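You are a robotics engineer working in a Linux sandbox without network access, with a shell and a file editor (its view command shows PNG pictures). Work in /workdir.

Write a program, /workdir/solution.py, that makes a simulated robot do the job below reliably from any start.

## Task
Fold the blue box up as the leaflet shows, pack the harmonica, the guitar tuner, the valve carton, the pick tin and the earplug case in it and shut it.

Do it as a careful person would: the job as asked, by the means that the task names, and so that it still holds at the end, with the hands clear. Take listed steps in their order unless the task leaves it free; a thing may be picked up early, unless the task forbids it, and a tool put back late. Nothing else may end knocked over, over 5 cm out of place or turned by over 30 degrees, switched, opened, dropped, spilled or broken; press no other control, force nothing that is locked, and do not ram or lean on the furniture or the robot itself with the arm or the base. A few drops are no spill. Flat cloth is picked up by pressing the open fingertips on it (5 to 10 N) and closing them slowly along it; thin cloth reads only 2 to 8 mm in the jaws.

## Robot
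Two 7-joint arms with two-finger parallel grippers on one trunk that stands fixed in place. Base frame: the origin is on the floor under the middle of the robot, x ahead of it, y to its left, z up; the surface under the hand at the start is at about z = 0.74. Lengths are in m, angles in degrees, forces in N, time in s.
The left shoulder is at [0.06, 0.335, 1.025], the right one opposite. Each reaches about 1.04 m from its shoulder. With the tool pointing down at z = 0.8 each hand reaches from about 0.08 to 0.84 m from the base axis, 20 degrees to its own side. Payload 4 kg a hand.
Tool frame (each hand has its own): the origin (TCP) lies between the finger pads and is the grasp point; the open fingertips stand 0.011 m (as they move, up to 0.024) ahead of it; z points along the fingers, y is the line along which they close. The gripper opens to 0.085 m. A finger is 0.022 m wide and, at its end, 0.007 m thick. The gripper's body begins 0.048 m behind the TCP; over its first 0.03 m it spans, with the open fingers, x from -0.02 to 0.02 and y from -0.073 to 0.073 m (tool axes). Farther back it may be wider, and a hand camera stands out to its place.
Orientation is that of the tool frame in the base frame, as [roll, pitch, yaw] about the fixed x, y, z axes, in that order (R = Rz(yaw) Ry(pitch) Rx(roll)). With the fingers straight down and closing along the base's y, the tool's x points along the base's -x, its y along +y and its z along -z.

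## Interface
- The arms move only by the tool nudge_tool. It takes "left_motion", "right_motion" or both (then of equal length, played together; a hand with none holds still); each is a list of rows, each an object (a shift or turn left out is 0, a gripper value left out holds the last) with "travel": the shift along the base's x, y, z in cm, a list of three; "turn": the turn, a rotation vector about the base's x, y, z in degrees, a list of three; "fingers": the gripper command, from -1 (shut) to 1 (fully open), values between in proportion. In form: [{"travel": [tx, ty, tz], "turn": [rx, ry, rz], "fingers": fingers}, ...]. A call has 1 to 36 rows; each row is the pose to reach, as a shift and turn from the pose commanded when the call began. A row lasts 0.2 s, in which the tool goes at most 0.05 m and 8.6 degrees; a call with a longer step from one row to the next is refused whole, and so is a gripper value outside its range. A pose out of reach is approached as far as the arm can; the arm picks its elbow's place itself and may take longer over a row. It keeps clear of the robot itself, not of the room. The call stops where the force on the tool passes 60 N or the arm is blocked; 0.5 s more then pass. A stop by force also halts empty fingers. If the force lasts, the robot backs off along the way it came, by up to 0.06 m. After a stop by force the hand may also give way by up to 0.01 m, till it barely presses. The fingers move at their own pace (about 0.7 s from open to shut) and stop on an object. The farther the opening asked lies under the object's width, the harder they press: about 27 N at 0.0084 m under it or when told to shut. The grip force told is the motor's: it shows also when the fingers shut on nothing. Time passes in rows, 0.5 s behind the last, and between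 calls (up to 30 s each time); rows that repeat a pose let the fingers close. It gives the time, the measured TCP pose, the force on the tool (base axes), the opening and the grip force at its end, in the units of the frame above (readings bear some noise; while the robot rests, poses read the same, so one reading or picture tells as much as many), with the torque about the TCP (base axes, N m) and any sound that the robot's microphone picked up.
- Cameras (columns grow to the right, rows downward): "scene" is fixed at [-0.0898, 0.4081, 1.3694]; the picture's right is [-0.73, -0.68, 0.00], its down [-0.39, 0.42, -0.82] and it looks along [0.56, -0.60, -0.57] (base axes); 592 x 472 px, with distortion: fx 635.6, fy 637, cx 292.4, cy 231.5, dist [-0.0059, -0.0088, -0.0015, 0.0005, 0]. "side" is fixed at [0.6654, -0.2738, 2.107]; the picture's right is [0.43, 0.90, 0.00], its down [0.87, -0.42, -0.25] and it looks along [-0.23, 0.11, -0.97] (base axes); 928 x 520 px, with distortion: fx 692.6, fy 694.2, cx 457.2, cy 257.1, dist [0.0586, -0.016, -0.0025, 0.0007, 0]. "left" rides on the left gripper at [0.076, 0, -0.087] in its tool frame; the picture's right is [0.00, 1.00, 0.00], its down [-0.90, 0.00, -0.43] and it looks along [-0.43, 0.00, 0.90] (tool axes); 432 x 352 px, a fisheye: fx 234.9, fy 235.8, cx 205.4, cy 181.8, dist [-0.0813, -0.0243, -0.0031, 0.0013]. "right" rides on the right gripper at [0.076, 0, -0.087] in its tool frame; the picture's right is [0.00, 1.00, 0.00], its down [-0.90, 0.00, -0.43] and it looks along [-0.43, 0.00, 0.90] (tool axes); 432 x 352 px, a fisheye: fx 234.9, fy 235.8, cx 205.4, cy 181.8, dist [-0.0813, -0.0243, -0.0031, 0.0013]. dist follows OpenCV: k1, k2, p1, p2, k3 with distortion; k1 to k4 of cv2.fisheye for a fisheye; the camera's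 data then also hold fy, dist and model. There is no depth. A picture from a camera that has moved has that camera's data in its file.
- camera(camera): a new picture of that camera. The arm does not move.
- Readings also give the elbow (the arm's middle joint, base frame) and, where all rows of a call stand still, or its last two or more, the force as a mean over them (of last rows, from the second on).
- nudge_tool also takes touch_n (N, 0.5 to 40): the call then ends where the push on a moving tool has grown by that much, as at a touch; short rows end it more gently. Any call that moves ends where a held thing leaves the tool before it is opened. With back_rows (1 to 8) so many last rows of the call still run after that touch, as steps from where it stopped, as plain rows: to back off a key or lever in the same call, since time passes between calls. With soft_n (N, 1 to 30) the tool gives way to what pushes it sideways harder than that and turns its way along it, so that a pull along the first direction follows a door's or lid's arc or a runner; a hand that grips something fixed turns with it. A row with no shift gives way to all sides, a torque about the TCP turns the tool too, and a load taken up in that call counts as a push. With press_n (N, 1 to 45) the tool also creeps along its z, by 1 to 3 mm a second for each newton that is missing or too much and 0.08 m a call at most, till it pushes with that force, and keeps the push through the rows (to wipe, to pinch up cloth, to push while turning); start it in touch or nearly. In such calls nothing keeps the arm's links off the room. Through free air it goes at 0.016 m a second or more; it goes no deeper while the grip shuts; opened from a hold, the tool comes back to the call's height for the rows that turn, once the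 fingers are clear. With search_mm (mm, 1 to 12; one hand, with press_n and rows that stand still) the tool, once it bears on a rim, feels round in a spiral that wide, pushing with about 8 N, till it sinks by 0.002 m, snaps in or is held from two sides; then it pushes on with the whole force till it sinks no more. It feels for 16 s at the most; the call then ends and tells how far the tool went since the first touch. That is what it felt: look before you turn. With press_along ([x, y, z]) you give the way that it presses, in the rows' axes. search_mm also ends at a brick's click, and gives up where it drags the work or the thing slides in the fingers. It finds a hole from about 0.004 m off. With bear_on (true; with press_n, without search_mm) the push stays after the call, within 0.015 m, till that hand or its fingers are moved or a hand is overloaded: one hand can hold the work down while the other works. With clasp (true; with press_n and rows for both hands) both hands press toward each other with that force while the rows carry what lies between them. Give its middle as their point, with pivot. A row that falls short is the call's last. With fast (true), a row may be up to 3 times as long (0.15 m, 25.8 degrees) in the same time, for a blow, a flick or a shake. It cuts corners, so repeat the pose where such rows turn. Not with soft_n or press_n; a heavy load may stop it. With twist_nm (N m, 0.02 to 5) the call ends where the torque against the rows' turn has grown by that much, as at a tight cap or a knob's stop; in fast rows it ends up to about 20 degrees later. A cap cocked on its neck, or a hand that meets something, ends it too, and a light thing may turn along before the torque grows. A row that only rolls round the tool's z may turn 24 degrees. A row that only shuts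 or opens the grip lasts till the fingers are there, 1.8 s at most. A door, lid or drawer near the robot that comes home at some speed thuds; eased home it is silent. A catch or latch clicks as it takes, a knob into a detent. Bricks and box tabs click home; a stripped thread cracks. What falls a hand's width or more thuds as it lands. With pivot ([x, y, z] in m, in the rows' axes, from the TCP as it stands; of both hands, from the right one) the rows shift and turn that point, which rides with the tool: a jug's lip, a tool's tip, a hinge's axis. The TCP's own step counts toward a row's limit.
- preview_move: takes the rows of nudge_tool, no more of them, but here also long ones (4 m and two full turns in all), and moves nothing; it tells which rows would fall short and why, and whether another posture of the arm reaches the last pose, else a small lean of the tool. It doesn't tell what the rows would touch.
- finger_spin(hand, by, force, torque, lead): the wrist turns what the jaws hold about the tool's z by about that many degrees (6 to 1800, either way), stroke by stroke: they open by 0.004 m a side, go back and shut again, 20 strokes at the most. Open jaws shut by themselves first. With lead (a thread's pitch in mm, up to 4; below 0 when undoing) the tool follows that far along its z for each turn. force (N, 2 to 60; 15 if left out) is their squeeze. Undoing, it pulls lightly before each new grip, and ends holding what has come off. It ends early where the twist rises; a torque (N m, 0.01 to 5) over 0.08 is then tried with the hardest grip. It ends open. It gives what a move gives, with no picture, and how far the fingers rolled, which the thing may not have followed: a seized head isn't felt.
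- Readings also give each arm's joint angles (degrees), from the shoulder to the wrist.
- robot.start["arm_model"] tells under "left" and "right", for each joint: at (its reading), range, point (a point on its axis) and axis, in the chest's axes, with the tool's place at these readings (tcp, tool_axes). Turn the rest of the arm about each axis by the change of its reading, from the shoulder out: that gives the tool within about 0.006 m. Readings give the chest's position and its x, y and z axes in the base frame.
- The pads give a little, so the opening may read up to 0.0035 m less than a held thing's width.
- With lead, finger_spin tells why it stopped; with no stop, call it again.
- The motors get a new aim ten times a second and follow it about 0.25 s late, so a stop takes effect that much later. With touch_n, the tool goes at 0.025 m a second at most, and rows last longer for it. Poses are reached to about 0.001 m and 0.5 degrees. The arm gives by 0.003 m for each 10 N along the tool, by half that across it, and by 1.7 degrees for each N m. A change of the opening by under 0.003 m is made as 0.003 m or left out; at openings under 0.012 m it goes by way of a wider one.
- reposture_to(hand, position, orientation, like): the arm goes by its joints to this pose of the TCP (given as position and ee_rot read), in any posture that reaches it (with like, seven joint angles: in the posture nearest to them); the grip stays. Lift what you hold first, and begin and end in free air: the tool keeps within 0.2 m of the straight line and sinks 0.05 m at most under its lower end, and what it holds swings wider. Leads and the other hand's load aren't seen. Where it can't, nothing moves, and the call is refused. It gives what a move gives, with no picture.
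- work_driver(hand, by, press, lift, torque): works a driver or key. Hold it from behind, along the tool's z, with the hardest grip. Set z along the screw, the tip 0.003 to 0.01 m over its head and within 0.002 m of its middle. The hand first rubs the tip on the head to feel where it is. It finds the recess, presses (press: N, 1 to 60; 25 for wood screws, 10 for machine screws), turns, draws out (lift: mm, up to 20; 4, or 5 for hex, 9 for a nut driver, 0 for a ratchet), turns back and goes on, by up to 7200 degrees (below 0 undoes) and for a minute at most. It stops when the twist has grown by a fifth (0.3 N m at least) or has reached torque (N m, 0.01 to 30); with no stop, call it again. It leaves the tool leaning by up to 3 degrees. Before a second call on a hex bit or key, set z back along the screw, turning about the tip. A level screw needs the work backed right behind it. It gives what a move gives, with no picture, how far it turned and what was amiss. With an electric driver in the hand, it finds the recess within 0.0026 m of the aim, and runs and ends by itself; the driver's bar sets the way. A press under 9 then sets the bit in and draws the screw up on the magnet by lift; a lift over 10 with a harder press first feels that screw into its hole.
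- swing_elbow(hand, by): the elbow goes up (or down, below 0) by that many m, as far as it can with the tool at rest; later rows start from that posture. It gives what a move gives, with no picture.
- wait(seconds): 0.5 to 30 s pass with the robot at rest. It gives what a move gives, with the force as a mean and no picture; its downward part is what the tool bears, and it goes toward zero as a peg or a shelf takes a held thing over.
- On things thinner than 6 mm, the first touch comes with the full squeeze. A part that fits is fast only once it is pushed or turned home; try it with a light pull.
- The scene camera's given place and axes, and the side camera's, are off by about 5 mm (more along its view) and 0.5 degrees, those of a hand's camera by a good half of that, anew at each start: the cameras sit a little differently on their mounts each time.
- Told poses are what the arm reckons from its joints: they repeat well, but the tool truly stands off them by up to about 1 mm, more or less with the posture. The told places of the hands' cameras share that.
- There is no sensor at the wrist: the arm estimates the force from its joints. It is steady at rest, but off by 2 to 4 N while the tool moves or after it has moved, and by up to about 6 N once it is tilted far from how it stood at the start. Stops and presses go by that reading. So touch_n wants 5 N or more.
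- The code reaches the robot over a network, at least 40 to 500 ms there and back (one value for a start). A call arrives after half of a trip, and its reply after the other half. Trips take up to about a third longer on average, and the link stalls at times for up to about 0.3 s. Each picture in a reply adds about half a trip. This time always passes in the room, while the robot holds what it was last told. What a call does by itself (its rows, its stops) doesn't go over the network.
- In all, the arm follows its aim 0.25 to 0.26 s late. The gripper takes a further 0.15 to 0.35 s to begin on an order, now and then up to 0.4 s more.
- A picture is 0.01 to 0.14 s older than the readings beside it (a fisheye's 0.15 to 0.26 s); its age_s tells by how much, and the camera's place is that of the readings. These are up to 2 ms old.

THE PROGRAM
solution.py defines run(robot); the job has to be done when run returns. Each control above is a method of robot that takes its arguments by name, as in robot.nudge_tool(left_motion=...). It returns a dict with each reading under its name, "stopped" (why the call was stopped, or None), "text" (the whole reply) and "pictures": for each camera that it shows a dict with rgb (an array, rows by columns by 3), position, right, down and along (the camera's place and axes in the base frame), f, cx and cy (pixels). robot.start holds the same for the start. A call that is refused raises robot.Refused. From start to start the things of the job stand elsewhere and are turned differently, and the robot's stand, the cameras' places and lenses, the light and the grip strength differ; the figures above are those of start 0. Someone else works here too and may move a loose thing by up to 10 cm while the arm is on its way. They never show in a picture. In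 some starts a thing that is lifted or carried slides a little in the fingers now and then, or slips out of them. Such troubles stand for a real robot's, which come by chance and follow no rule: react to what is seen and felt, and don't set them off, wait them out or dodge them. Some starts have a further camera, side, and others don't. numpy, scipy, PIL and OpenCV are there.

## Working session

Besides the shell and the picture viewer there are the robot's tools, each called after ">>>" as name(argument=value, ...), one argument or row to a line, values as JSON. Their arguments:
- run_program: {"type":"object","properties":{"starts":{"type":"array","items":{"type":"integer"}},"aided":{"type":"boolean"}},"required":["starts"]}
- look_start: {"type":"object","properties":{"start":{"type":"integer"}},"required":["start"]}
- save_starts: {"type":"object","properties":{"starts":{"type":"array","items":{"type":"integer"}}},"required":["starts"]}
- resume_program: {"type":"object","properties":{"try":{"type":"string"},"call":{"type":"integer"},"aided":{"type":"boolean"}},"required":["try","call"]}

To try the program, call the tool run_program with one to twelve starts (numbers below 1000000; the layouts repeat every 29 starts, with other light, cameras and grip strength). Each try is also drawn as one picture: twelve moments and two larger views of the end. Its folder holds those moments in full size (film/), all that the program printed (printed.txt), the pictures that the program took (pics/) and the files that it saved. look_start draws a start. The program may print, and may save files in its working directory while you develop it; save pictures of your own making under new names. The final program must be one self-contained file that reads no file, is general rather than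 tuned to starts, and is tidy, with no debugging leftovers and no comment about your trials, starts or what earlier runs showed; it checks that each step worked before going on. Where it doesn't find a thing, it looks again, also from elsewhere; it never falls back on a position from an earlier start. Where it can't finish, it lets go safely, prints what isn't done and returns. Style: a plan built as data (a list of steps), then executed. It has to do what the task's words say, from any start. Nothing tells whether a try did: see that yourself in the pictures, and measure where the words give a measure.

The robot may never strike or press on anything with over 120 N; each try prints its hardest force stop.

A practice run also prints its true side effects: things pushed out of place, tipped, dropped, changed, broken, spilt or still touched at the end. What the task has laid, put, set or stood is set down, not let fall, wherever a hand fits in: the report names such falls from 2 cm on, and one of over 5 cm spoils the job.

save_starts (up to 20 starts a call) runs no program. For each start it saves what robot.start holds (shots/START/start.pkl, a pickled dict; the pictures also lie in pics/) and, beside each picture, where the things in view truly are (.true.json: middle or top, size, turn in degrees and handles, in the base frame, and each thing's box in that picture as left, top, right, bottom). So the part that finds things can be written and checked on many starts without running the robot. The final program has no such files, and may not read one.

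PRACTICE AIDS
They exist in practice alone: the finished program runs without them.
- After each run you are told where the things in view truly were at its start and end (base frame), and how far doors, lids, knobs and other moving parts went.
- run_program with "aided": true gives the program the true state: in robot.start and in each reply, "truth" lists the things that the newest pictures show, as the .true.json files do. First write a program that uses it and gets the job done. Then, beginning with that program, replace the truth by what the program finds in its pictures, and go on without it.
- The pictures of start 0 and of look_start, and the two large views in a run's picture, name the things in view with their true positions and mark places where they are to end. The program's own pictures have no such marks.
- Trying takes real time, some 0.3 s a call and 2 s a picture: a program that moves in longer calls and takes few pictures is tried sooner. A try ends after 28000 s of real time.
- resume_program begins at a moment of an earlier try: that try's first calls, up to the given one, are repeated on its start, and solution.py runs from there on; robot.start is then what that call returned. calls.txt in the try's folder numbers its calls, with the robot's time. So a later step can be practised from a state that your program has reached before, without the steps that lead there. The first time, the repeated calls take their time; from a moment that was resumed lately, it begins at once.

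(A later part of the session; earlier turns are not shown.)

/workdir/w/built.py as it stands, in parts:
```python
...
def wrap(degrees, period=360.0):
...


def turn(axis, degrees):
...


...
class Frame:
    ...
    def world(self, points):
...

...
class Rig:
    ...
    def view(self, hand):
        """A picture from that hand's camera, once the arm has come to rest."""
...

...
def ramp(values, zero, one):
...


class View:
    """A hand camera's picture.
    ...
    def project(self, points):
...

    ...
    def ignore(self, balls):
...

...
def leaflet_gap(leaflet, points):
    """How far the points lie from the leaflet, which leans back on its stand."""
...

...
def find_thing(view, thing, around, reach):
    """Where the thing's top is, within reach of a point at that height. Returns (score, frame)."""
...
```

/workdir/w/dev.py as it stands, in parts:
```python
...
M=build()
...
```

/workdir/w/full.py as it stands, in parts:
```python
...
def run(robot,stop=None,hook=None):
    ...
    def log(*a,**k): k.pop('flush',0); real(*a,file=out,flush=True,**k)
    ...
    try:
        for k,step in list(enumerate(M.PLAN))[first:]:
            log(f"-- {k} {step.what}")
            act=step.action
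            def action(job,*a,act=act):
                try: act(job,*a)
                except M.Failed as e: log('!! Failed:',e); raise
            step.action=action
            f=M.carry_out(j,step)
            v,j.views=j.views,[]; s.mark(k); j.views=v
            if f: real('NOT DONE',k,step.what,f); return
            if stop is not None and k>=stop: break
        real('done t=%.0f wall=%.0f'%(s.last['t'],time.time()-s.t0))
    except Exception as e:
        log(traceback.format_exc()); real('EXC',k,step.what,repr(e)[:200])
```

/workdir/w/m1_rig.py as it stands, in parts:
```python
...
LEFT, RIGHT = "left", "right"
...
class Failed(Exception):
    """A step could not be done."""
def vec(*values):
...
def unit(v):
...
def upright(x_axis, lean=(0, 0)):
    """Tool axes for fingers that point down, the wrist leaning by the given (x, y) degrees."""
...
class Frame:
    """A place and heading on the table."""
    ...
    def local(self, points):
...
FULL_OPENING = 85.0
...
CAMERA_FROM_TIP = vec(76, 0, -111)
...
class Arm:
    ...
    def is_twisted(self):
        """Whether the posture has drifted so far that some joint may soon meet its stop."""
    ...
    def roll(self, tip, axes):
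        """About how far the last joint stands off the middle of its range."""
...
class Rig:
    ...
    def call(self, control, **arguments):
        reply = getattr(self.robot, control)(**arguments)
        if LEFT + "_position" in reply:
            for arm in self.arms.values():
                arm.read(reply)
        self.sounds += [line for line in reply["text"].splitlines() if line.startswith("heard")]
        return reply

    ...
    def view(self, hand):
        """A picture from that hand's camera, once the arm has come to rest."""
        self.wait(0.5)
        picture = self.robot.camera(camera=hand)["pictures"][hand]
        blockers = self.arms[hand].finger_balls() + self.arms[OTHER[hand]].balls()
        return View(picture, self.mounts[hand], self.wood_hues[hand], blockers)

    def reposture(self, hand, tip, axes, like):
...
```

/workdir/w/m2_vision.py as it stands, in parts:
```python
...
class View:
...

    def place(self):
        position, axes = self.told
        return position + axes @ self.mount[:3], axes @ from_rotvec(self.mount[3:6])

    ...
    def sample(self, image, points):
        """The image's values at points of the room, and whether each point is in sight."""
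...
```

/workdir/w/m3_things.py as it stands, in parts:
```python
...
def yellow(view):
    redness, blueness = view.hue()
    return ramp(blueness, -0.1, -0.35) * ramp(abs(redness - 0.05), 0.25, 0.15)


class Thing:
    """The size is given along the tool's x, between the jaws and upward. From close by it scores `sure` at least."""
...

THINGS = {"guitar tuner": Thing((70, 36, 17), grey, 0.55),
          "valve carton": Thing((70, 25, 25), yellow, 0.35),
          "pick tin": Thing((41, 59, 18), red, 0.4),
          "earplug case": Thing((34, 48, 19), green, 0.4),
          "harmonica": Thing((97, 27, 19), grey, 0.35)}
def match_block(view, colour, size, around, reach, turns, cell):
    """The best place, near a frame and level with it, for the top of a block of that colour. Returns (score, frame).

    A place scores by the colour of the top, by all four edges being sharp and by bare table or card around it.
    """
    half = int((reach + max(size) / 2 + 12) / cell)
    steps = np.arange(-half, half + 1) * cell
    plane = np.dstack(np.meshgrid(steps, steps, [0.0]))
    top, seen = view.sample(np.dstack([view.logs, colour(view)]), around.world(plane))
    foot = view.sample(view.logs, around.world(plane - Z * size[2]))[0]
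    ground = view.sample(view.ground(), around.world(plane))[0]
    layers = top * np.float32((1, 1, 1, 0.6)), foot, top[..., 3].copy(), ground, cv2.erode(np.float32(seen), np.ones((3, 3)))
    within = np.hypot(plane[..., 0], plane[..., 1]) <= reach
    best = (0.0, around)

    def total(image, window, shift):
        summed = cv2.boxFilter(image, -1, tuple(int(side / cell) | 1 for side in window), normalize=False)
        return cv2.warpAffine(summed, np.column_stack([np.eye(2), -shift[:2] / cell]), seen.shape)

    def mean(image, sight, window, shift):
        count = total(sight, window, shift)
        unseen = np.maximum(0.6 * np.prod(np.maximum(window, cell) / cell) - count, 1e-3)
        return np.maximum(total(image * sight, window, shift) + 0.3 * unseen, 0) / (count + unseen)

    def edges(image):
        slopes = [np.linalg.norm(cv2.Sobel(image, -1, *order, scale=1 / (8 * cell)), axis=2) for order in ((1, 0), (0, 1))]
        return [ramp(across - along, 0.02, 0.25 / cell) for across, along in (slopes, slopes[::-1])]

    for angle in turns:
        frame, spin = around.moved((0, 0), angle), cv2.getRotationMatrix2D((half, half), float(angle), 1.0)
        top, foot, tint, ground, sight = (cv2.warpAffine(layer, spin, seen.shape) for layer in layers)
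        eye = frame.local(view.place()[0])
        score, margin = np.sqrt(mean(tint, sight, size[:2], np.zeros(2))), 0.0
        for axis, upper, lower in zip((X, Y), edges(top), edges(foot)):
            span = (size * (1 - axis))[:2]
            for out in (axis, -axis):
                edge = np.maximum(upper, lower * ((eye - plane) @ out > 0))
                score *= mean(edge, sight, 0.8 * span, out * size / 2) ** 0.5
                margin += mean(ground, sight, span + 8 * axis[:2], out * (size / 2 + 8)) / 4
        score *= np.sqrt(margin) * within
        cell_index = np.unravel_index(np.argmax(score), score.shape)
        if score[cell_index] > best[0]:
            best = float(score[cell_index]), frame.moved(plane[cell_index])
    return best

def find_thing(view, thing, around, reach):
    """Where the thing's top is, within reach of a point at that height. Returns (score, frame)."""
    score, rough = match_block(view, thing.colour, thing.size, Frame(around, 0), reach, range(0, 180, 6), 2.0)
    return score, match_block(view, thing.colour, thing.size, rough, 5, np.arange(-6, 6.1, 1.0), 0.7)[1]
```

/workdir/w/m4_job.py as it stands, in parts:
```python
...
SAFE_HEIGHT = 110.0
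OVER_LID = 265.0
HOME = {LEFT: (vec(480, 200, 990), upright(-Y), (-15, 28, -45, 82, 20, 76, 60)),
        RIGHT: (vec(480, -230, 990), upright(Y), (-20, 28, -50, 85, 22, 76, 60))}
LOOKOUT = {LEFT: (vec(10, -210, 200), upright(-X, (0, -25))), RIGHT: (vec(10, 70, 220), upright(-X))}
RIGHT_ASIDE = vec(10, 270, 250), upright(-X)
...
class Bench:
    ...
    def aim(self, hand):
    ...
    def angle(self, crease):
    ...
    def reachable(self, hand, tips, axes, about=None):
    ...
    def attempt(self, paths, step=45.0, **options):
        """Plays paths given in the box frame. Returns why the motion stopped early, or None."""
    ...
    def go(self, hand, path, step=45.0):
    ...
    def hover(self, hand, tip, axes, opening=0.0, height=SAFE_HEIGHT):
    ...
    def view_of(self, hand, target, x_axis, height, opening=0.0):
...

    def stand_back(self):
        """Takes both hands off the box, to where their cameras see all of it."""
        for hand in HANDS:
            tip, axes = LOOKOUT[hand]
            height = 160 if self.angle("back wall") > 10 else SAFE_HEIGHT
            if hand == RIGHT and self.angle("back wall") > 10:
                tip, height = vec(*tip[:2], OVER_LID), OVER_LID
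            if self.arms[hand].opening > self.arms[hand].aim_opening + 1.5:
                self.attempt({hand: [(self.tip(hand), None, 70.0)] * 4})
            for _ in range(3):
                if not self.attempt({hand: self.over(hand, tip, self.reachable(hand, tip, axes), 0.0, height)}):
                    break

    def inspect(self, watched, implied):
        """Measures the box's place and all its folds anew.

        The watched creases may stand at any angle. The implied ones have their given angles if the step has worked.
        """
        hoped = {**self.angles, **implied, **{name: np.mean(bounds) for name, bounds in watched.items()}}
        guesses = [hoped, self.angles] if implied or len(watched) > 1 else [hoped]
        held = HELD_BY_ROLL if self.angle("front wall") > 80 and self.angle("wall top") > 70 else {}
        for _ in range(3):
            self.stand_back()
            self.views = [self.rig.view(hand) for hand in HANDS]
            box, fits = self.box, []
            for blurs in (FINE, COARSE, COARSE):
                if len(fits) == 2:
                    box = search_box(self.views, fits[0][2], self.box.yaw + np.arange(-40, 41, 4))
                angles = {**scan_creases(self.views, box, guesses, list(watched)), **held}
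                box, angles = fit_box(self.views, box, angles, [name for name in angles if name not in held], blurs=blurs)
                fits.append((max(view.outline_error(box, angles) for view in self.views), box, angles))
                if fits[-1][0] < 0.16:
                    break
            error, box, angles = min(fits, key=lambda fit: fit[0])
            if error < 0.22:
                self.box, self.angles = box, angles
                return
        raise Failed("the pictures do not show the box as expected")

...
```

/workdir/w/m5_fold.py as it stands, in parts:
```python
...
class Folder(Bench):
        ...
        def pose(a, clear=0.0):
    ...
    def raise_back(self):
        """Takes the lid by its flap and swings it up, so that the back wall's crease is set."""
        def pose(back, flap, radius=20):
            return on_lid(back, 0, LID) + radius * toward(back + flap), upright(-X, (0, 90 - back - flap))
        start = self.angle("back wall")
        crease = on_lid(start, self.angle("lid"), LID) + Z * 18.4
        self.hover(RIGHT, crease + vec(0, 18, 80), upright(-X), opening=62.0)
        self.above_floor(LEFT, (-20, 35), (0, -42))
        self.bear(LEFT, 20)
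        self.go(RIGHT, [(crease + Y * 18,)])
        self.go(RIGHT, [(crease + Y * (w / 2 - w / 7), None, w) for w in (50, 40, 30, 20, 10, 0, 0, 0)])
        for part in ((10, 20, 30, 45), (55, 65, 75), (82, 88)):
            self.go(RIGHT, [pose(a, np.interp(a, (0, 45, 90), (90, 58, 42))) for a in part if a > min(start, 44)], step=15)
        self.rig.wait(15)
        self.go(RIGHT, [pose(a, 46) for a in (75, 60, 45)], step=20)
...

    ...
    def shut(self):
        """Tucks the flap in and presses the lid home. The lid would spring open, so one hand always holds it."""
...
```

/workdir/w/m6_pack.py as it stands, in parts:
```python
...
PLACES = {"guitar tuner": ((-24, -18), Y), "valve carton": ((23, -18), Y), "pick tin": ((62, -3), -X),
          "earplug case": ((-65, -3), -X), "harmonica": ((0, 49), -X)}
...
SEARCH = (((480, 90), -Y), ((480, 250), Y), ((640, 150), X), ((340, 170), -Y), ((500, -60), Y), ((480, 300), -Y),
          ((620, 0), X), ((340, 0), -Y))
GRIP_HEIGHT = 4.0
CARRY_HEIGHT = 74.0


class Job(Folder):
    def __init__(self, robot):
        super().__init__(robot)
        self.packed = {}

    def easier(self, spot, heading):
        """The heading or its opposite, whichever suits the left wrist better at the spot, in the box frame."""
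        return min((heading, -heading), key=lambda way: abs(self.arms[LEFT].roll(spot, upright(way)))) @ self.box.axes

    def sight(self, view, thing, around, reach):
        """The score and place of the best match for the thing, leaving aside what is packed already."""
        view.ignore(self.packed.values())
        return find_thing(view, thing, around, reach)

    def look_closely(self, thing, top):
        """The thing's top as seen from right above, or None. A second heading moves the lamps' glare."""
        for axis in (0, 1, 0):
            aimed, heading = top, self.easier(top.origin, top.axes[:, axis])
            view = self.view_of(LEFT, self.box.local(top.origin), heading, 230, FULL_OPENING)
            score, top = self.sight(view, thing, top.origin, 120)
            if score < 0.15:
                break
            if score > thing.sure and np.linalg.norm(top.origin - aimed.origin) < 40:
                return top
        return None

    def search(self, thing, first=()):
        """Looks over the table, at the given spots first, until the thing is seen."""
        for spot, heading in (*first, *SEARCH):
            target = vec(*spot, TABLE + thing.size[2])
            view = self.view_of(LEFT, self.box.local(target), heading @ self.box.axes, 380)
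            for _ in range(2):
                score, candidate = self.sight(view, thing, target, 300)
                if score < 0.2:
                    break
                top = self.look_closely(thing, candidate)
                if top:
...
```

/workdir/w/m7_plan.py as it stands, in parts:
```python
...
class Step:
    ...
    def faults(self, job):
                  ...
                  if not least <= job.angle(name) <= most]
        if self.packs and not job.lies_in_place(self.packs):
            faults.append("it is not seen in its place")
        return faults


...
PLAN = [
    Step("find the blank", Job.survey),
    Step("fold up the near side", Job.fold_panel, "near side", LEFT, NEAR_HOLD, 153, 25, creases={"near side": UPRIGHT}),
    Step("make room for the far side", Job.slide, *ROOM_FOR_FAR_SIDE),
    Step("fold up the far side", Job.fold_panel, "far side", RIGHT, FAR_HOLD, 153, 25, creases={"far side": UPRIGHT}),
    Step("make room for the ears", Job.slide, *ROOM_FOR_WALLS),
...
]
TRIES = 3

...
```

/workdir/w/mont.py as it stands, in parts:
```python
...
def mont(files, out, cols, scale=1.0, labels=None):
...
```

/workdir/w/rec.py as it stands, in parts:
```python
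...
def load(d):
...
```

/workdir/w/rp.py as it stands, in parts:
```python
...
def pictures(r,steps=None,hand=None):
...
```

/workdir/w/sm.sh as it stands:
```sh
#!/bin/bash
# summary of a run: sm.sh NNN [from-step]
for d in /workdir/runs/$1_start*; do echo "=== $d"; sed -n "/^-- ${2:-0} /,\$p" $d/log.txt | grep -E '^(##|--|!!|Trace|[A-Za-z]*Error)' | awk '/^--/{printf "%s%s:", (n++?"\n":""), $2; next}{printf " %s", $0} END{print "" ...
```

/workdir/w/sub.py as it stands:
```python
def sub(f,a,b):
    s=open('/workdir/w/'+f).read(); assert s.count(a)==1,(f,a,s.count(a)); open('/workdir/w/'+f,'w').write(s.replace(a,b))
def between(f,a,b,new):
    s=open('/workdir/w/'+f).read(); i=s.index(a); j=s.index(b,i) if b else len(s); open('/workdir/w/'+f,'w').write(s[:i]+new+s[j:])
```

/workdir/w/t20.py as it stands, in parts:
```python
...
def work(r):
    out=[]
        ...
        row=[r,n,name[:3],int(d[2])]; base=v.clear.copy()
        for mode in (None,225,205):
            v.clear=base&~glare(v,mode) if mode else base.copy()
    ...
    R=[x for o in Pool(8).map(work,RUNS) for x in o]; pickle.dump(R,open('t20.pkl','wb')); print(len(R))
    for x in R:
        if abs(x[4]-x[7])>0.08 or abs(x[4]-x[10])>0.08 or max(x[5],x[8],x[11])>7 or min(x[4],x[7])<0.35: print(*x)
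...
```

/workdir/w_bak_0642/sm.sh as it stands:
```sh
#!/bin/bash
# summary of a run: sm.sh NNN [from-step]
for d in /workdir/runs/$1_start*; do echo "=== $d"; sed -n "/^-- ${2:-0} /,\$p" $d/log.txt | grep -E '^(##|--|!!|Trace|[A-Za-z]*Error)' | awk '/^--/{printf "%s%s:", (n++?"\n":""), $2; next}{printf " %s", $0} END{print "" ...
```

```bash
cd /workdir/w; python - <<'E'
from sub import *
sub('m2_vision.py','''    def place(self):''','''    def glare(self):
        white = cv2.morphologyEx(np.float32(self.rgb.min(axis=2) > 210), cv2.MORPH_OPEN, np.ones((7, 7)))
        return cv2.dilate(white, np.ones((9, 9)))

    def place(self):''')
between('m3_things.py',"    A place scores by","    within =",'''    A place scores by the colour of the top, by all four edges being sharp and by bare table or card around it.
    What is out of sight or lost in glare gets the benefit of the doubt.
    """
    half, doubt = int((reach + max(size) / 2 + 12) / cell), 0.3
    steps = np.arange(-half, half + 1) * cell
    plane = np.dstack(np.meshgrid(steps, steps, [0.0]))
    top, seen = view.sample(np.dstack([view.logs, colour(view)]), around.world(plane))
    foot = view.sample(view.logs, around.world(plane - Z * size[2]))[0]
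    ground, glare = (view.sample(image, around.world(plane))[0] for image in (view.ground(), view.glare() * doubt))
    layers = (top * np.float32((1, 1, 1, 0.6)), foot, np.maximum(top[..., 3], glare), ground, glare,
              cv2.erode(np.float32(seen), np.ones((3, 3))))
''')
sub('m3_things.py',"+ 0.3 * unseen","+ doubt * unseen")
sub('m3_things.py',"top, foot, tint, ground, sight = ","top, foot, tint, ground, glare, sight = ")
sub('m3_things.py',"edge = np.maximum(upper, lower * ((eye - plane) @ out > 0))","edge = np.max([upper, lower * ((eye - plane) @ out > 0), glare], axis=0)")
sub('t20.py',"(None,225,205)","(None,)")
between('t20.py',"    for x in R:",None,'''    O={(x[0],x[1]):x[4] for x in pickle.load(open('t20_old.pkl','rb'))}
    for x in R:
        if x[4]<0.45 or x[5]>5 or x[6]>0.15: print(*x,'old',O[x[0],x[1]])
''')
E
cp t20.pkl t20_old.pkl; python t20.py; for k in 22 23 24 25 26; do echo -n "$k false close looks: "; for d in ../runs/05[0-8]_*; do sed -n "/^-- $k /,/^== /p" $d/log.txt | grep '^## see120' | tr -d '[]' | awk '{if ($4*$4+$5*$5>900 && $3>0.1) printf "%s ", $3}'; done; echo; done
```

```text
182
056_start23 394 gui 216 0.95 1 0.17 old 0.95
056_start23 397 gui 143 0.89 0 0.16 old 0.89
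056_start23 424 val 217 0.3 0 0.06 old 0.25
056_start23 427 val 217 0.41 1 0.05 old 0.31
056_start23 430 val 217 0.22 0 0.07 old 0.15
056_start23 436 val 217 0.36 0 0.06 old 0.32
056_start23 439 val 143 0.4 2 0.08 old 0.37
056_start23 520 har 143 0.41 2 0.14 old 0.4
056_start24 487 har 216 0.53 5 0.51 old 0.53
056_start24 490 har 143 0.43 128 0.43 old 0.43
056_start27 465 val 218 0.44 1 0.05 old 0.38
056_start27 528 ear 143 0.71 1 0.16 old 0.71
056_start6 433 gui 142 0.88 1 0.19 old 0.88
056_start6 460 val 216 0.4 2 0.06 old 0.4
056_start6 463 val 143 0.34 1 0.09 old 0.34
056_start6 538 ear 143 0.73 2 0.16 old 0.73
058_start101 399 val 218 0.37 1 0.06 old 0.35
058_start101 456 ear 144 0.9 1 0.17 old 0.9
058_start87 397 val 216 0.41 1 0.06 old 0.37
058_start89 472 har 143 0.42 3 0.07 old 0.42
058_start90 449 ear 143 0.83 2 0.17 old 0.83
058_start92 379 val 217 0.26 1 0.04 old 0.21
058_start92 385 val 143 0.28 0 0.07 old 0.21
058_start92 388 val 217 0.31 0 0.05 old 0.26
058_start92 394 val 143 0.25 0 0.07 old 0.21
058_start92 397 val 217 0.27 1 0.04 old 0.19
058_start92 403 val 143 0.28 0 0.07 old 0.25
058_start95 399 val 217 0.24 5 0.06 old 0.04
058_start95 408 val 217 0.17 5 0.07 old 0.05
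058_start95 436 val 217 0.23 6 0.05 old 0.03
058_start95 445 val 217 0.18 6 0.07 old 0.07
058_start95 473 val 218 0.26 5 0.07 old 0.05
058_start95 482 val 217 0.19 6 0.07 old 0.06
058_start96 495 har 217 0.66 1 0.51 old 0.66
058_start96 498 har 143 0.71 0 0.43 old 0.71
058_start96 513 har 217 0.67 1 0.52 old 0.67
058_start96 516 har 143 0.73 0 0.46 old 0.73
058_start98 416 val 144 0.25 4 0.09 old 0.25
058_start98 470 ear 144 0.56 19 0.27 old 0.56
058_start98 476 ear 143 0.79 4 0.17 old 0.79
058_start98 503 har 143 0.48 6 0.07 old 0.48
058_start99 363 gui 142 0.78 0 0.17 old 0.78
058_start99 393 val 217 0.15 1 0.09 old 0.07
058_start99 399 val 216 0.29 1 0.09 old 0.21
058_start99 402 val 216 0.31 1 0.06 old 0.26
058_start99 405 val 216 0.2 1 0.09 old 0.11
058_start99 417 val 217 0.41 1 0.08 old 0.36
058_start99 420 val 143 0.35 0 0.07 old 0.28
058_start99 501 har 143 0.34 1 0.08 old 0.33
22 false close looks: 
23 false close looks: 
24 false close looks: 
25 false close looks: 
26 false close looks: 
```

```bash
cd /workdir/w; cat > t21.py <<'E'
from rp import *
W=pickle.load(open('surveys.pkl','rb'))
def draw(v,f,size,col=(0,0,255)):
    im=np.ascontiguousarray(v.rgb[...,::-1].astype('u1')) if not hasattr(v,'im') else v.im
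    p=v.project(f.world(vec((1,1,0),(1,-1,0),(-1,-1,0),(-1,1,0))*size/2)); cv2.polylines(im,[p.round().astype(np.int32)],True,col,1); v.im=im; return im
if __name__=='__main__':
  ims=[]
  for r,calls in (('056_start24',(487,490)),('058_start96',(495,)),('058_start98',(470,)),('058_start99',(393,405))):
    for n,k,h,c,bl,T,w in pictures(r,range(22,27),'left'):
        if n in calls:
            name=list(PLACES)[k-22]; th=THINGS[name]; top=np.array(T[name]['centre'])*1000; top[2]=740+th.size[2]
            v=View(c,np.zeros(7),W[r][0]['left'],bl); draw(v,find_thing(v,th,top,120)[1],th.size,(0,255,0)); v.ignore([vec(*top,max(th.size)/2)]); ims.append(draw(v,find_thing(v,th,top,120)[1],th.size))
  mont(ims,'/workdir/w/a.png',3,1.1)
E
python t21.py
```

```text
(no output)
```

View /workdir/w/a.png

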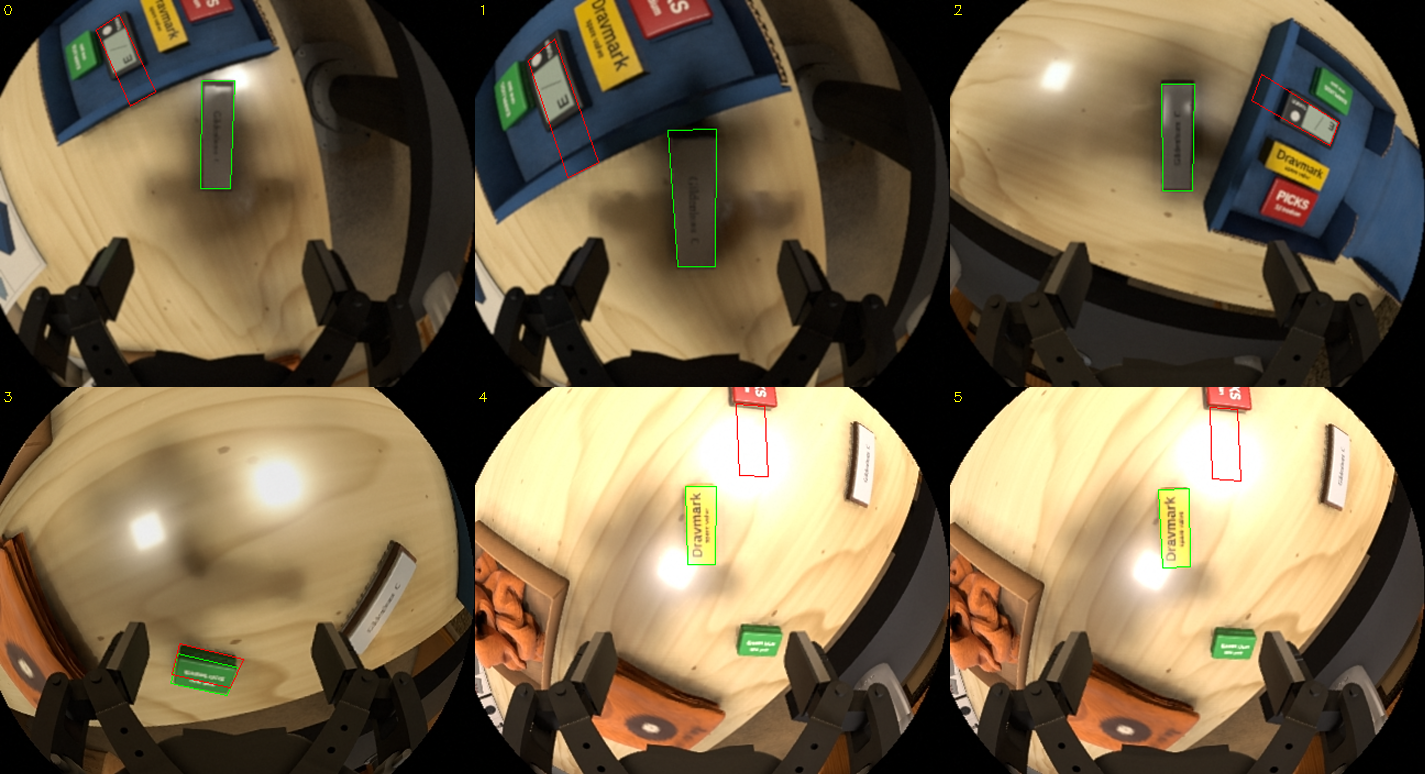

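```bash
cd /workdir/w; python - <<'E'
from sub import *
sub('m3_things.py',"ramp(abs(redness - 0.05), 0.25, 0.15)","ramp(abs(redness), 0.3, 0.2)")
sub('m3_things.py',"Thing((70, 25, 25), yellow, 0.35)","Thing((70, 25, 25), yellow, 0.27)")
sub('m3_things.py','Thing((70, 36, 17), grey, 0.55)','Thing((70, 36, 17), grey, 0.5)')
sub('m3_things.py','''Returns (score, frame)."""
    score, rough''','''Returns (score, frame); 1 is sure."""
    score, rough''')
sub('m3_things.py',"    return score, match_block(view","    return score / thing.sure, match_block(view")
# B, A, G
between('m4_job.py',"    def stand_back(self):","    def inspect(",'''    def go_home(self, hand):
        self.attempt({hand: [(vec(*self.tip(hand)[:2], HOME[hand][0][2] - TABLE),)]})
        self.rig.reposture(hand, *HOME[hand])

    def stand_back(self):
        """Lets go and takes both hands off the box, to where their cameras see all of it."""
        for hand, arm in self.arms.items():
            if arm.opening > arm.aim_opening + 1.5:
                self.attempt({hand: [(self.tip(hand), None, min(arm.opening + 30, FULL_OPENING))] * 4})
        for hand, arm in self.arms.items():
            tip, axes = LOOKOUT[hand]
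            height = 160 if self.angle("back wall") > 10 else SAFE_HEIGHT
            if hand == RIGHT and self.angle("back wall") > 10:
                tip, height = vec(*tip[:2], OVER_LID), OVER_LID
            for _ in range(3):
                stopped = self.attempt({hand: self.over(hand, tip, self.reachable(hand, tip, axes), 0.0, height)})
                if arm.is_twisted():
                    self.go_home(hand)
                elif not stopped:
                    break

''')
sub('m4_job.py',"vec(480, 200, 990)","vec(460, 200, 1040)")
sub('m4_job.py',"vec(480, -230, 990)","vec(460, -230, 1040)")
sub('m1_rig.py','''        reply = getattr(self.robot, control)(**arguments)
''','''        try:
            reply = getattr(self.robot, control)(**arguments)
        except self.robot.Refused as refusal:
            raise Failed(f"{control} was refused: {refusal}") from refusal
''')
sub('m1_rig.py','''picture = self.robot.camera(camera=hand)["pictures"][hand]''','''picture = self.call("camera", camera=hand)["pictures"][hand]''')
sub('m5_fold.py','''        for part in ((10, 20, 30, 45), (55, 65, 75), (82, 88)):
            self.go(RIGHT, [pose(a, np.interp(a, (0, 45, 90), (90, 58, 42))) for a in part if a > min(start, 44)], step=15)
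''','''        rising = {a: pose(a, np.interp(a, (0, 45, 90), (90, 58, 42))) for a in (10, 20, 30, 45, 55, 65, 75, 82, 88)}
        self.go(RIGHT, [waypoint for a, waypoint in rising.items() if min(start, 44) < a <= 55], step=15)
        self.attempt({RIGHT: [waypoint for a, waypoint in rising.items() if a > 55]}, step=15)
''')
between('m6_pack.py',"GRIP_HEIGHT = 4.0",None,'''GRIP_HEIGHT = 4.0
CARRY_HEIGHT = 74.0
WALLS = vec(100, 86)  # half the box's outer size
FREE_FLOOR = vec(-87, -66), vec(87, 74)  # the corners of what the wings and the flap leave free
GRIPPER_SPAN = vec(18, 62)  # how far the gripper reaches along its x and y, below the top of the walls


class Job(Folder):
    def __init__(self, robot):
        super().__init__(robot)
        self.packed = {}

    # -- keeping off the leaflet

    def over(self, hand, tip, axes, opening=0.0, height=SAFE_HEIGHT):
        """The same path, but round the leaflet's corner where one end of it lies beside the leaflet."""
        path = super().over(hand, tip, axes, opening, height)
        if hand == LEFT and self.leaflet:
            ends = self.leaflet.local(self.box.world([self.tip(hand), tip]))
            beside = [y for x, y, _ in ends if x > -110 and y > LEAFLET[1]]
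            if len(beside) == 1:
                corner = vec(-110, max(beside[0], LEAFLET[1] + 110), path[-3][0][2])
                path[-3] = (self.box.local(self.leaflet.world(corner)), *path[-3][1:])
        return path

    def easier(self, spot, heading):
        """The heading or its opposite, in the box frame: the one that suits the wrist and keeps the camera off the leaflet."""
        def cost(axes):
            gap = leaflet_gap(self.leaflet, spot + axes @ CAMERA_FROM_TIP)
            return abs(self.arms[LEFT].roll(spot, axes)) + min(5 * max(55 - gap, 0), 120)
        return min((heading, -heading), key=lambda way: cost(upright(way))) @ self.box.axes

    # -- finding things

    def sight(self, view, thing, around, reach):
        """The score and place of the best match for the thing, leaving aside what is packed already."""
        view.ignore(self.packed.values())
        return find_thing(view, thing, around, reach)

    def look_closely(self, thing, top):
        """The thing's top as seen from right above, or None. Each look puts the lamps' glare elsewhere."""
        for axis, aside in ((0, 0), (1, 0), (0, -70), (1, -70)):
            heading = self.easier(top.origin, top.axes[:, axis])
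            view = self.view_of(LEFT, self.box.local(top.origin + X * aside), heading, 230, FULL_OPENING)
            score, seen = self.sight(view, thing, top.origin, 120)
            if score > 1 and np.linalg.norm(seen.origin - top.origin) < 40:
                return seen
            if score > 0.6:
                top = seen
            elif aside:
                break
        return None

    def search(self, thing):
        """Looks over the table until the thing is seen."""
        for spot, heading in SEARCH:
            target = vec(*spot, TABLE + thing.size[2])
            view = self.view_of(LEFT, self.box.local(target), heading @ self.box.axes, 380)
            for _ in range(2):
                score, candidate = self.sight(view, thing, target, 300)
                if score < 0.6:
                    break
                top = self.look_closely(thing, candidate)
                if top:
                    return top
                view.ignore([vec(*candidate.origin, 35)])
        raise Failed("it is not in sight")

    def extent(self, top, halves):
        """How far a rectangle that is turned like the top reaches along the box's x and y."""
        return np.abs(self.box.axes.T @ top.axes)[:2, :2] @ halves

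    def in_box(self, thing):
        """The thing's top if the last pictures show it in the box, on the floor or on other things."""
        score, top = max((self.sight(view, thing, self.box.world(Z * (BOARD + level + thing.size[2])), 100)
                          for view in self.views for level in (0, 10, 20)), key=lambda match: match[0])
        return top if score > 0.8 and (abs(self.box.local(top.origin)[:2]) < WALLS).all() else None

    def way_to_free_floor(self, thing, top, margin):
        middle, halves = self.box.local(top.origin)[:2], self.extent(top, thing.size[:2] / 2) + margin
        return vec(*np.clip(middle, FREE_FLOOR[0] + halves, FREE_FLOOR[1] - halves) - middle, 0)

    def lies_in_box(self, name):
        """Whether the last pictures show the thing in the box, where the lid can shut on it. If so, it counts as packed."""
        thing = THINGS[name]
        top = self.in_box(thing)
        if top and not self.way_to_free_floor(thing, top, 0).any():
            self.packed[name] = vec(*top.origin, min(thing.size[:2]) / 2 + 4)
        return name in self.packed

    # -- moving things

    def draw(self, top, shift):
        """Draws a thing away from a wall of the box, with the shut fingers pressed on its top."""
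        spot, way = self.box.local(top.origin), unit(shift)
        self.hover(LEFT, spot + Z * 25, upright(self.easier(top.origin, self.box.axes @ way), way[:2] * 10))
        self.attempt({LEFT: [(spot - Z * 8,)]}, step=4, touch_n=7)
        self.go(LEFT, [(self.aim(LEFT) - Z * 2,), (self.aim(LEFT) - Z * 2 + shift,)], step=6)
        self.go(LEFT, [(self.tip(LEFT) + Z * 30,)], step=15)

    def hover_over(self, thing):
        """Finds the thing and brings the open fingers over it. Returns its top."""
        top, missed = self.search(thing), False
        for _ in range(5):
            middle, room = self.box.local(top.origin), WALLS + self.extent(top, GRIPPER_SPAN)
            if abs(middle[0]) < room[0] and middle[1] > -room[1]:
                shift = -Y * (middle[1] + room[1] + 15)
                self.draw(top, shift)
                seen = Frame(self.box.world(middle + shift), top.yaw)
            else:
                self.hover(LEFT, middle + Z * 45, upright(self.easier(top.origin, top.axes[:, 0])), FULL_OPENING)
                score, seen = self.sight(self.rig.view(LEFT), thing, top.origin, 120)
                if score < 0.6:
                    seen = top
                if np.linalg.norm(seen.origin - top.origin) < 6 and (score > 0.6 or missed):
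                    return top
                missed = score < 0.6
            top = self.look_closely(thing, seen) or self.search(thing)
        raise Failed("it does not stay in one place")

    def take(self, thing):
        """Finds the thing and grips it. Returns the pose of the grip."""
        width, height = thing.size[1:]
        middle = self.box.local(self.hover_over(thing).origin)
        grip = middle - Z * (height - GRIP_HEIGHT)
        self.go(LEFT, [(middle + Z * 25, None, width + 14)] * 2 + [(middle + Z * 12,)], step=20)
        if self.attempt({LEFT: [(grip,)]}, step=5, touch_n=8):
            raise Failed("the fingers met something on the way down")
        self.go(LEFT, [(None, None, width - 9)] * 4)
        if not self.holds(thing):
            raise Failed("it is not in the fingers")
        return grip, self.axes(LEFT)

    def holds(self, thing):
        return -5 < self.arms[LEFT].opening - thing.size[1] < 4

    def carry(self, grip, axes):
        self.go(LEFT, [(self.aim(LEFT) + Z * 8,)], step=4)
        self.go(LEFT, self.over(LEFT, vec(*grip[:2], CARRY_HEIGHT), axes, None, CARRY_HEIGHT), step=20)

    def set_down(self, thing, grip):
        self.go(LEFT, [(grip + Z * 34,)], step=12)
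        self.attempt({LEFT: [(grip - Z * 2,)]}, step=4, touch_n=6)
        self.go(LEFT, [(None, None, thing.size[1] + 7)] * 3)
        self.go(LEFT, [(vec(*grip[:2], CARRY_HEIGHT),)], step=15)

    def pack(self, name):
        """Puts the thing at its place in the box. If it lies in the box already, it is only drawn off the walls."""
        thing, (spot, heading) = THINGS[name], PLACES[name]
        stray = self.in_box(thing)
        self.hover(RIGHT, *RIGHT_ASIDE, height=160)
        if stray:
            self.draw(stray, self.way_to_free_floor(thing, stray, 8))
            return
        source, goal = self.take(thing), vec(*spot, BOARD + GRIP_HEIGHT)
        try:
            self.carry(goal, upright(heading))
            if not self.holds(thing):
                raise Failed("it has slipped out of the fingers")
        except Failed:
            if self.holds(thing):
                self.carry(*source)
                self.set_down(thing, source[0])
            raise
        self.set_down(thing, goal)
''')
between('m7_plan.py',"        if self.packs and","        return faults",'''        if self.packs and not job.lies_in_box(self.packs):
            faults.append("it is not seen in its place")
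''')
between('m7_plan.py',"TRIES = 3",None,'''TRIES = 4


def carry_out(job, step):
    """Does a step and looks whether it worked, a few times if need be. Returns whether it did."""
    for _ in range(TRIES):
        troubles = []
        try:
            step.action(job, *step.arguments)
        except Failed as failure:
            troubles = [str(failure)]
        try:
            job.inspect(step.creases, step.implied)
        except Failed as failure:
            print(f"{step.what}: {'; '.join(troubles + [str(failure)])}")
            return False
        faults = step.faults(job)
        if not faults and (step.creases or step.packs or not troubles):
            return True
        print(f"{step.what}: {'; '.join(troubles + faults)}")
    return False


def run(robot):
    job = Job(robot)
    for number, step in enumerate(PLAN):
        if not carry_out(job, step):
            print("Not done:", ", ".join(step.what for step in PLAN[number:]))
            return
    print("The box is folded, packed and shut.")
''')
sub('full.py',"f=M.carry_out(j,step)","f=not M.carry_out(j,step)")
E
./pl.sh 058_start96 26 45; grep -n "^== 2[15]" ../runs/058_start{91,96,92,99}/log.txt | cut -c1-80
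```

```text
-- 26 pack the harmonica
468 R[10.8 270.5 250.3] F[1 2 0] box[-0.5 -0.7]-1 lf=46
469 L[-28.3 -260.5 288.9] F[2 1 -1] box[-0.5 -0.7]-1 bw=38 lf=46
470 box[-0.5 -0.7]-1 bw=38 lf=46
## see300 0.73 [1 -5]
472 L[94. -437.7 139.1] F[3 1 0] w85.0 box[-0.5 -0.7]-1 bw=38 lf=46
473 box[-0.5 -0.7]-1 bw=38 lf=46
## see120 0.62 [3 -1]
475 L[110.7 -411.6 64.4] F[3 0 -2] w85.0 box[-0.5 -0.7]-1 bw=38 lf=46
476 box[-0.5 -0.7]-1 bw=38 lf=46
## see120 0.79 [2 -2]
478 L[111. -411.2 31.9] F[2 1 -2] w40.7 box[-0.5 -0.7]-1 bw=38 lf=46
479 L[111. -411.5 4.3] F[3 1 0] w40.7 box[-0.5 -0.7]-1 bw=38 lf=46
480 L[111.2 -411.7 3. ] F[2 1 0] w28.1 box[-0.5 -0.7]-1 bw=38 lf=46
481 L[111. -411.9 11.7] F[3 0 -2] w28.1 box[-0.5 -0.7]-1 bw=38 lf=46
482 L[35.7 -96.4 74.8] F[1 -1 -2] w17.6 box[-0.5 -0.7]-1 lf=46 stopped in row 22 (left hand): the held thing left the tool; the commanded pose is now the measured one
!! Failed: the left hand was stopped: stopped in row 22 (left hand): the held thing left the tool; the commanded pose is now the measured one
483 L[9.8 -209.6 200.5] F[3 1 0] box[-0.5 -0.7]-1 lf=46
484 R[9.7 69.7 265. ] F[0 2 1] box[-0.5 -0.7]-1 lf=46
485 box[-0.5 -0.7]-1 lf=46
487 box[-0.5 -0.7]-1 lf=46
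## box(468,-172,184) err(0.4,1.0,0.5) out 0.10 0.08 fwg95/96 nw98/97 flap45/46 bw39/38 lid-0/0
pack the harmonica: it is not seen in its place
489 R[9.9 270.1 250.1] F[2 0 0] box[-0.4 -1. ]-1 lf=46
490 L[-28.9 -261.3 288. ] F[2 2 -2] box[-0.4 -1. ]-1 bw=38 lf=46
491 box[-0.4 -1. ]-1 bw=38 lf=46
## see300 0.38 [0 -1]
493 L[69.3 -122.3 137.9] F[0 0 -1] w85.3 box[-0.4 -1. ]-1 lf=46
494 box[-0.4 -1. ]-1 lf=46
## see120 0.62 [2 -1]
496 L[41.9 -130.7 64.5] F[0 0 -2] w85.3 box[-0.4 -1. ]-1 lf=46
497 box[-0.4 -1. ]-1 lf=46
## see120 0.73 [1 0]
499 L[42.5 -130.8 31.3] F[2 0 -1] w41.0 box[-0.4 -1. ]-1 lf=46
500 L[41.8 -129.7 9.9] F[3 -2 0] w41.0 box[-0.4 -1. ]-1 lf=46 stopped in row 6 (left hand): the force on the tool changed by as much as was asked; the commanded pose now li
!! Failed: the fingers met something on the way down
501 L[10. -211.5 200.2] F[1 0 -1] box[-0.4 -1. ]-1 lf=46
502 R[10.3 69.7 264.7] F[1 3 1] box[-0.4 -1. ]-1 lf=46
503 box[-0.4 -1. ]-1 lf=46
505 box[-0.4 -1. ]-1 lf=46
## box(467,-172,184) err(0.6,0.9,0.6) out 0.10 0.08 fwg95/96 nw98/97 flap46/46 bw39/38 lid-0/0
pack the harmonica: it is not seen in its place
507 R[9.9 269.4 249.9] F[-1 0 1] box[-0.6 -0.9]-1 lf=46
508 L[-29.3 -261.5 287.6] F[3 0 -2] box[-0.6 -0.9]-1 bw=38 lf=46
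509 box[-0.6 -0.9]-1 bw=38 lf=46
../runs/058_start91/log.txt:367:== 21: call 354 t=873 wall=1262 bw=37 fw=90 lbe=
../runs/058_start96/log.txt:372:== 21: call 359 t=882 wall=1189 bw=38 fw=90 lbe=
../runs/058_start96/log.txt:484:== 25: call 467 t=1076 wall=1422 fw=90 iw=87 lfe
../runs/058_start92/log.txt:358:== 21: call 345 t=817 wall=1142 bw=37 fw=90 lbe=
../runs/058_start92/log.txt:497:== 25: call 480 t=1037 wall=1420 fw=90 iw=87 lfe
../runs/058_start99/log.txt:366:== 21: call 353 t=926 wall=1275 bw=38 fw=90 lbe=
../runs/058_start99/log.txt:510:== 25: call 491 t=1213 wall=1617 fw=90 iw=87 lfe
```

```bash
cd /workdir/w; python - <<'E'
from sub import *
sub('m6_pack.py','''        middle = self.box.local(self.hover_over(thing).origin)
        grip =''','''        top = self.hover_over(thing)
        middle = self.box.local(top.origin)
        grip =''')
sub('m6_pack.py','''            raise Failed("the fingers met something on the way down")''','''            along = self.axes(LEFT)[:, 0] * (1, 1, 0)
            self.draw(top, 50 * along * np.sign(along @ (OPEN_TABLE - middle)))
            raise Failed("the fingers met something on the way down")''')
sub('m6_pack.py','GRIPPER_SPAN =','OPEN_TABLE = vec(0, -230, 0)\nGRIPPER_SPAN =')
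sub('m6_pack.py','"""Draws a thing away from a wall of the box, with','"""Draws a thing away from what is in the fingers\' way, with')
E
cat > hooks.py <<'E'
import pickle,numpy as np
from dev import M
def upgrade(run):
    def hook(s,j,log):
        if not hasattr(j.rig,'wood_hues'):
            woods,F,ob=pickle.load(open('/workdir/w/surveys.pkl','rb'))[run]
            j.rig.wood_hues,j.leaflet,j.obstacles=woods,F,ob
        for a in j.arms.values(): a.other_upper_arm=a.shoulder*(1,-1,1)+M.X*70
        j.inspect({}, {})
    return hook
def drops(points,first=None):
    """lets the thing go once, at the given box point, on its first carry"""
    def hook(s,j,log):
        if first: first(s,j,log)
        carry=M.Job.carry; pack=M.Job.pack; todo=dict(points); now=[None]
        for st in M.PLAN:
            if st.packs:
                def act(job,name):
                    now[0]=name
                    try: pack(job,name)
                    finally: pass
                st.action=act
        def dropping(self,grip,axes):
            p=todo.pop(now[0],None)
            if p is None: return carry(self,grip,axes)
            carry(self,M.vec(p[0],p[1],0),M.turn(M.Z,p[2])@axes)
            self.go(M.LEFT,[(None,None,self.arms[M.LEFT].opening+10)]*4); log('!! dropped at',p)
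            raise M.Failed('dropped on purpose')
        M.Job.carry=dropping
        lies=M.Job.lies_in_box
        def logged(self,name):
            r=lies(self,name); t=s.T[name]; log('## lies',r,'true',self.box.local(np.array(t['centre'])*1000).round(),'yaw',round(M.wrap(t['yaw']-self.box.yaw)),'tilt',t['tilt']); return r
        M.Job.lies_in_box=logged
    return hook
E
cat > ../solution.py <<'E'
import sys; sys.path.insert(0,'/workdir/w')
import full,hooks
def run(robot): full.run(robot,hook=hooks.drops({'guitar tuner':(-10,-100,20),'valve carton':(20,-45,10),'pick tin':(40,-112,-15),'earplug case':(-40,-50,10),'harmonica':(0,-25,15)},hooks.upgrade('058_start96')))
E
```

```text
(no output)
```

>>> resume_program(
  try="058_start96",
  call=359,
  aided=true,
)

```text
start 96: the program ran to its end; ended at 1163 s after 124 calls; force stops 0; side effects: none; picture: runs/059_start96/film.png
truly, at the start (base frame, m): blue box middle [0.423, -0.178, 0.741], turned 154.0 degrees; harmonica middle [0.334, 0.234, 0.749], turned 53.0 degrees; blue box inside top [0.422, -0.179, 0.743], turned 154.0 degrees; guitar tuner middle [0.436, 0.252, 0.748], turned 101.0 degrees; valve carton middle [0.459, 0.087, 0.752], turned 12.0 degrees; pick tin middle [0.557, 0.087, 0.749], turned -94.0 degrees; earplug case middle [0.513, 0.181, 0.749], turned 91.0 degrees; folded orange t-shirt middle [0.413, 0.49, 0.771], turned -89.0 degrees; orange t-shirt middle [0.665, 0.445, 0.778], its own corners (two of the hem, then the upper outer ends) [[0.653, 0.426, 0.745], [0.662, 0.477, 0.746], [0.635, 0.533, 0.745], [0.726, 0.395, 0.745]], the middle of its top edge [0.658, 0.47, 0.813], 18% lying open; folded orange t-shirt middle [0.423, 0.495, 0.75],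 turned -91.0 degrees; card tray middle [0.665, 0.455, 0.762], turned -90.0 degrees; blue box left side middle [0.534, -0.231, 0.741], turned to 0.0 degrees (shut 90.0, open 0.0); blue box left front ear middle [0.58, -0.134, 0.741], turned to -0.0 degrees (shut 90.0, open 0.0); blue box front wall middle [0.47, -0.08, 0.741], turned to -0.0 degrees (shut 90.0, open 0.0); blue box wall top middle [0.483, -0.053, 0.741], turned to -0.0 degrees (shut 90.0, open 0.0); blue box left back ear middle [0.488, -0.328, 0.741], turned to 0.0 degrees (shut 90.0, open 0.0)
truly, at the end (base frame, m): blue box middle [0.468, -0.171, 0.741], turned -177.0 degrees; harmonica middle [0.334, 0.234, 0.749], turned 53.0 degrees; blue box inside top [0.468, -0.173, 0.743], turned -177.0 degrees; guitar tuner middle [0.451, -0.06, 0.775], turned -36.0 degrees; valve carton middle [0.459, 0.087, 0.752], turned 12.0 degrees; pick tin middle [0.557, 0.087, 0.749], turned -94.0 degrees; earplug case middle [0.513, 0.181, 0.749], turned 91.0 degrees; blue box wall top middle [0.464, -0.093, 0.794], turned to 92.6 degrees (shut 90.0, open 0.0); blue box lid flap middle [0.482, -0.416, 0.892], turned to 45.5 degrees (shut 90.0, open 0.0); blue box right lid wing middle [0.389, -0.349, 0.84], turned to 97.2 degrees (shut 90.0, open 0.0); blue box lid middle [0.479, -0.354, 0.822], turned to 0.1 degrees (shut 90.0, open 0.0); blue box left lid wing middle [0.568, -0.339, 0.84], turned to 95.6 degrees (shut 90.0, open 0.0); blue box front wall middle [0.464, -0.089, 0.768], turned to 89.5 degrees (shut 90.0, open 0.0); blue box inner wall middle [0.464, -0.096, 0.768], turned to 86.6 degrees (shut 90.0, open 0.0); blue box right front ear middle [0.397, -0.096, 0.768], turned to 89.6 degrees (shut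 90.0, open 0.0); blue box left front ear middle [0.531, -0.089, 0.768], turned to 89.6 degrees (shut 90.0, open 0.0)
truly, parts that move: blue box left side turns from 90 (shut) to 0 (open) degrees: 0 at the start, 0 to 146.5 on the way, 89.6 at the end; blue box left front ear turns from 90 (shut) to 0 (open) degrees: -0 at the start, -27.9 to 145.2 on the way, 89.6 at the end; blue box front wall turns from 90 (shut) to 0 (open) degrees: -0 at the start, -0.1 to 90.5 on the way, 89.5 at the end; blue box wall top turns from 90 (shut) to 0 (open) degrees: -0 at the start, -0 to 95 on the way, 92.6 at the end; blue box left back ear turns from 90 (shut) to 0 (open) degrees: 0 at the start, -27.9 to 147.9 on the way, 87.2 at the end; blue box inner wall turns from 90 (shut) to 0 (open) degrees: -0 at the start, -0 to 144.3 on the way, 86.6 at the end; blue box back wall turns from 90 (shut) to 0 (open) degrees: -0 at the start, -0.5 to 83.9 on the way, 38.5 at the end; blue box right front ear turns from 90 (shut) to 0 (open) degrees: -0 at the start, -28 to 146.8 on the way, 89.6 at the end
NOT DONE 22 pack the guitar tuner True
```

```bash
cd /workdir/w; ./sm.sh 059 22 900; python - <<'E'
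from rp import *
fs=sorted(glob.glob('/workdir/runs/059_start96/pics/*_left.png'),key=lambda f:int(os.path.basename(f).split('_')[0])); print(len(fs),[os.path.basename(f)[:3] for f in fs[-45:]])
fs=[f for f in fs if int(os.path.basename(f).split('_')[0])>440][4:10]
mont([cv2.imread(f) for f in fs],'/workdir/w/a.png',3,1.1)
E
```

```text
=== /workdir/runs/059_start96
22: see100 0.01 [ 74 474] see100 0.01 [ 70 461] see100 0.08 [ 35 503] see100 0.01 [ 86 490] see100 0.02 [-52 346] see100 0.06 [-65 348] see300 0.39 [ 6 -2] see300 1.33 [-2 -1] see120 1.76 [ 0 -2] see120 1.86 [-2 -2] !! dropped at (-10, -100, 20) !! Failed: dropped on purpose box(468,-172,184) err(0.4,0.9,0.5) 0.11 0.07 fwg95/96 nw98/97 flap46/46 bw39/38 lid-1/0 see100 0.22 [-45 -43] see100 0.22 [-42 -38] see100 0.15 [-36 -37] see100 0.05 [12  1] see100 0.09 [11  0] see100 0.15 [14  0] lies False true [  10. -113.   35.] yaw 140 tilt 90 see100 0.22 [-45 -43] see100 0.22 [-42 -38] see100 0.15 [-36 -37] see100 0.05 [12  1] see100 0.09 [11  0] see100 0.15 [14  0] see300 0.20 [-7 -5] see300 0.16 [ -24 -146] see300 0.23 [-155 -164] see300 0.38 [-156 -272] see300 0.23 [243 -37] see300 0.14 [-330 -237] see300 0.22 [-348   -1] see300 0.17 [2 6] !! Failed: it is not in sight box(468,-172,184) err(
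33 ['411', '417', '420', '423', '427', '437', '443', '446', '450', '453', '456', '459', '462', '465', '469', '476', '479', '482', '485', '488', '491', '494', '498', '502', '508', '511', '514', '517', '520', '524', '527', '530', '534']
```

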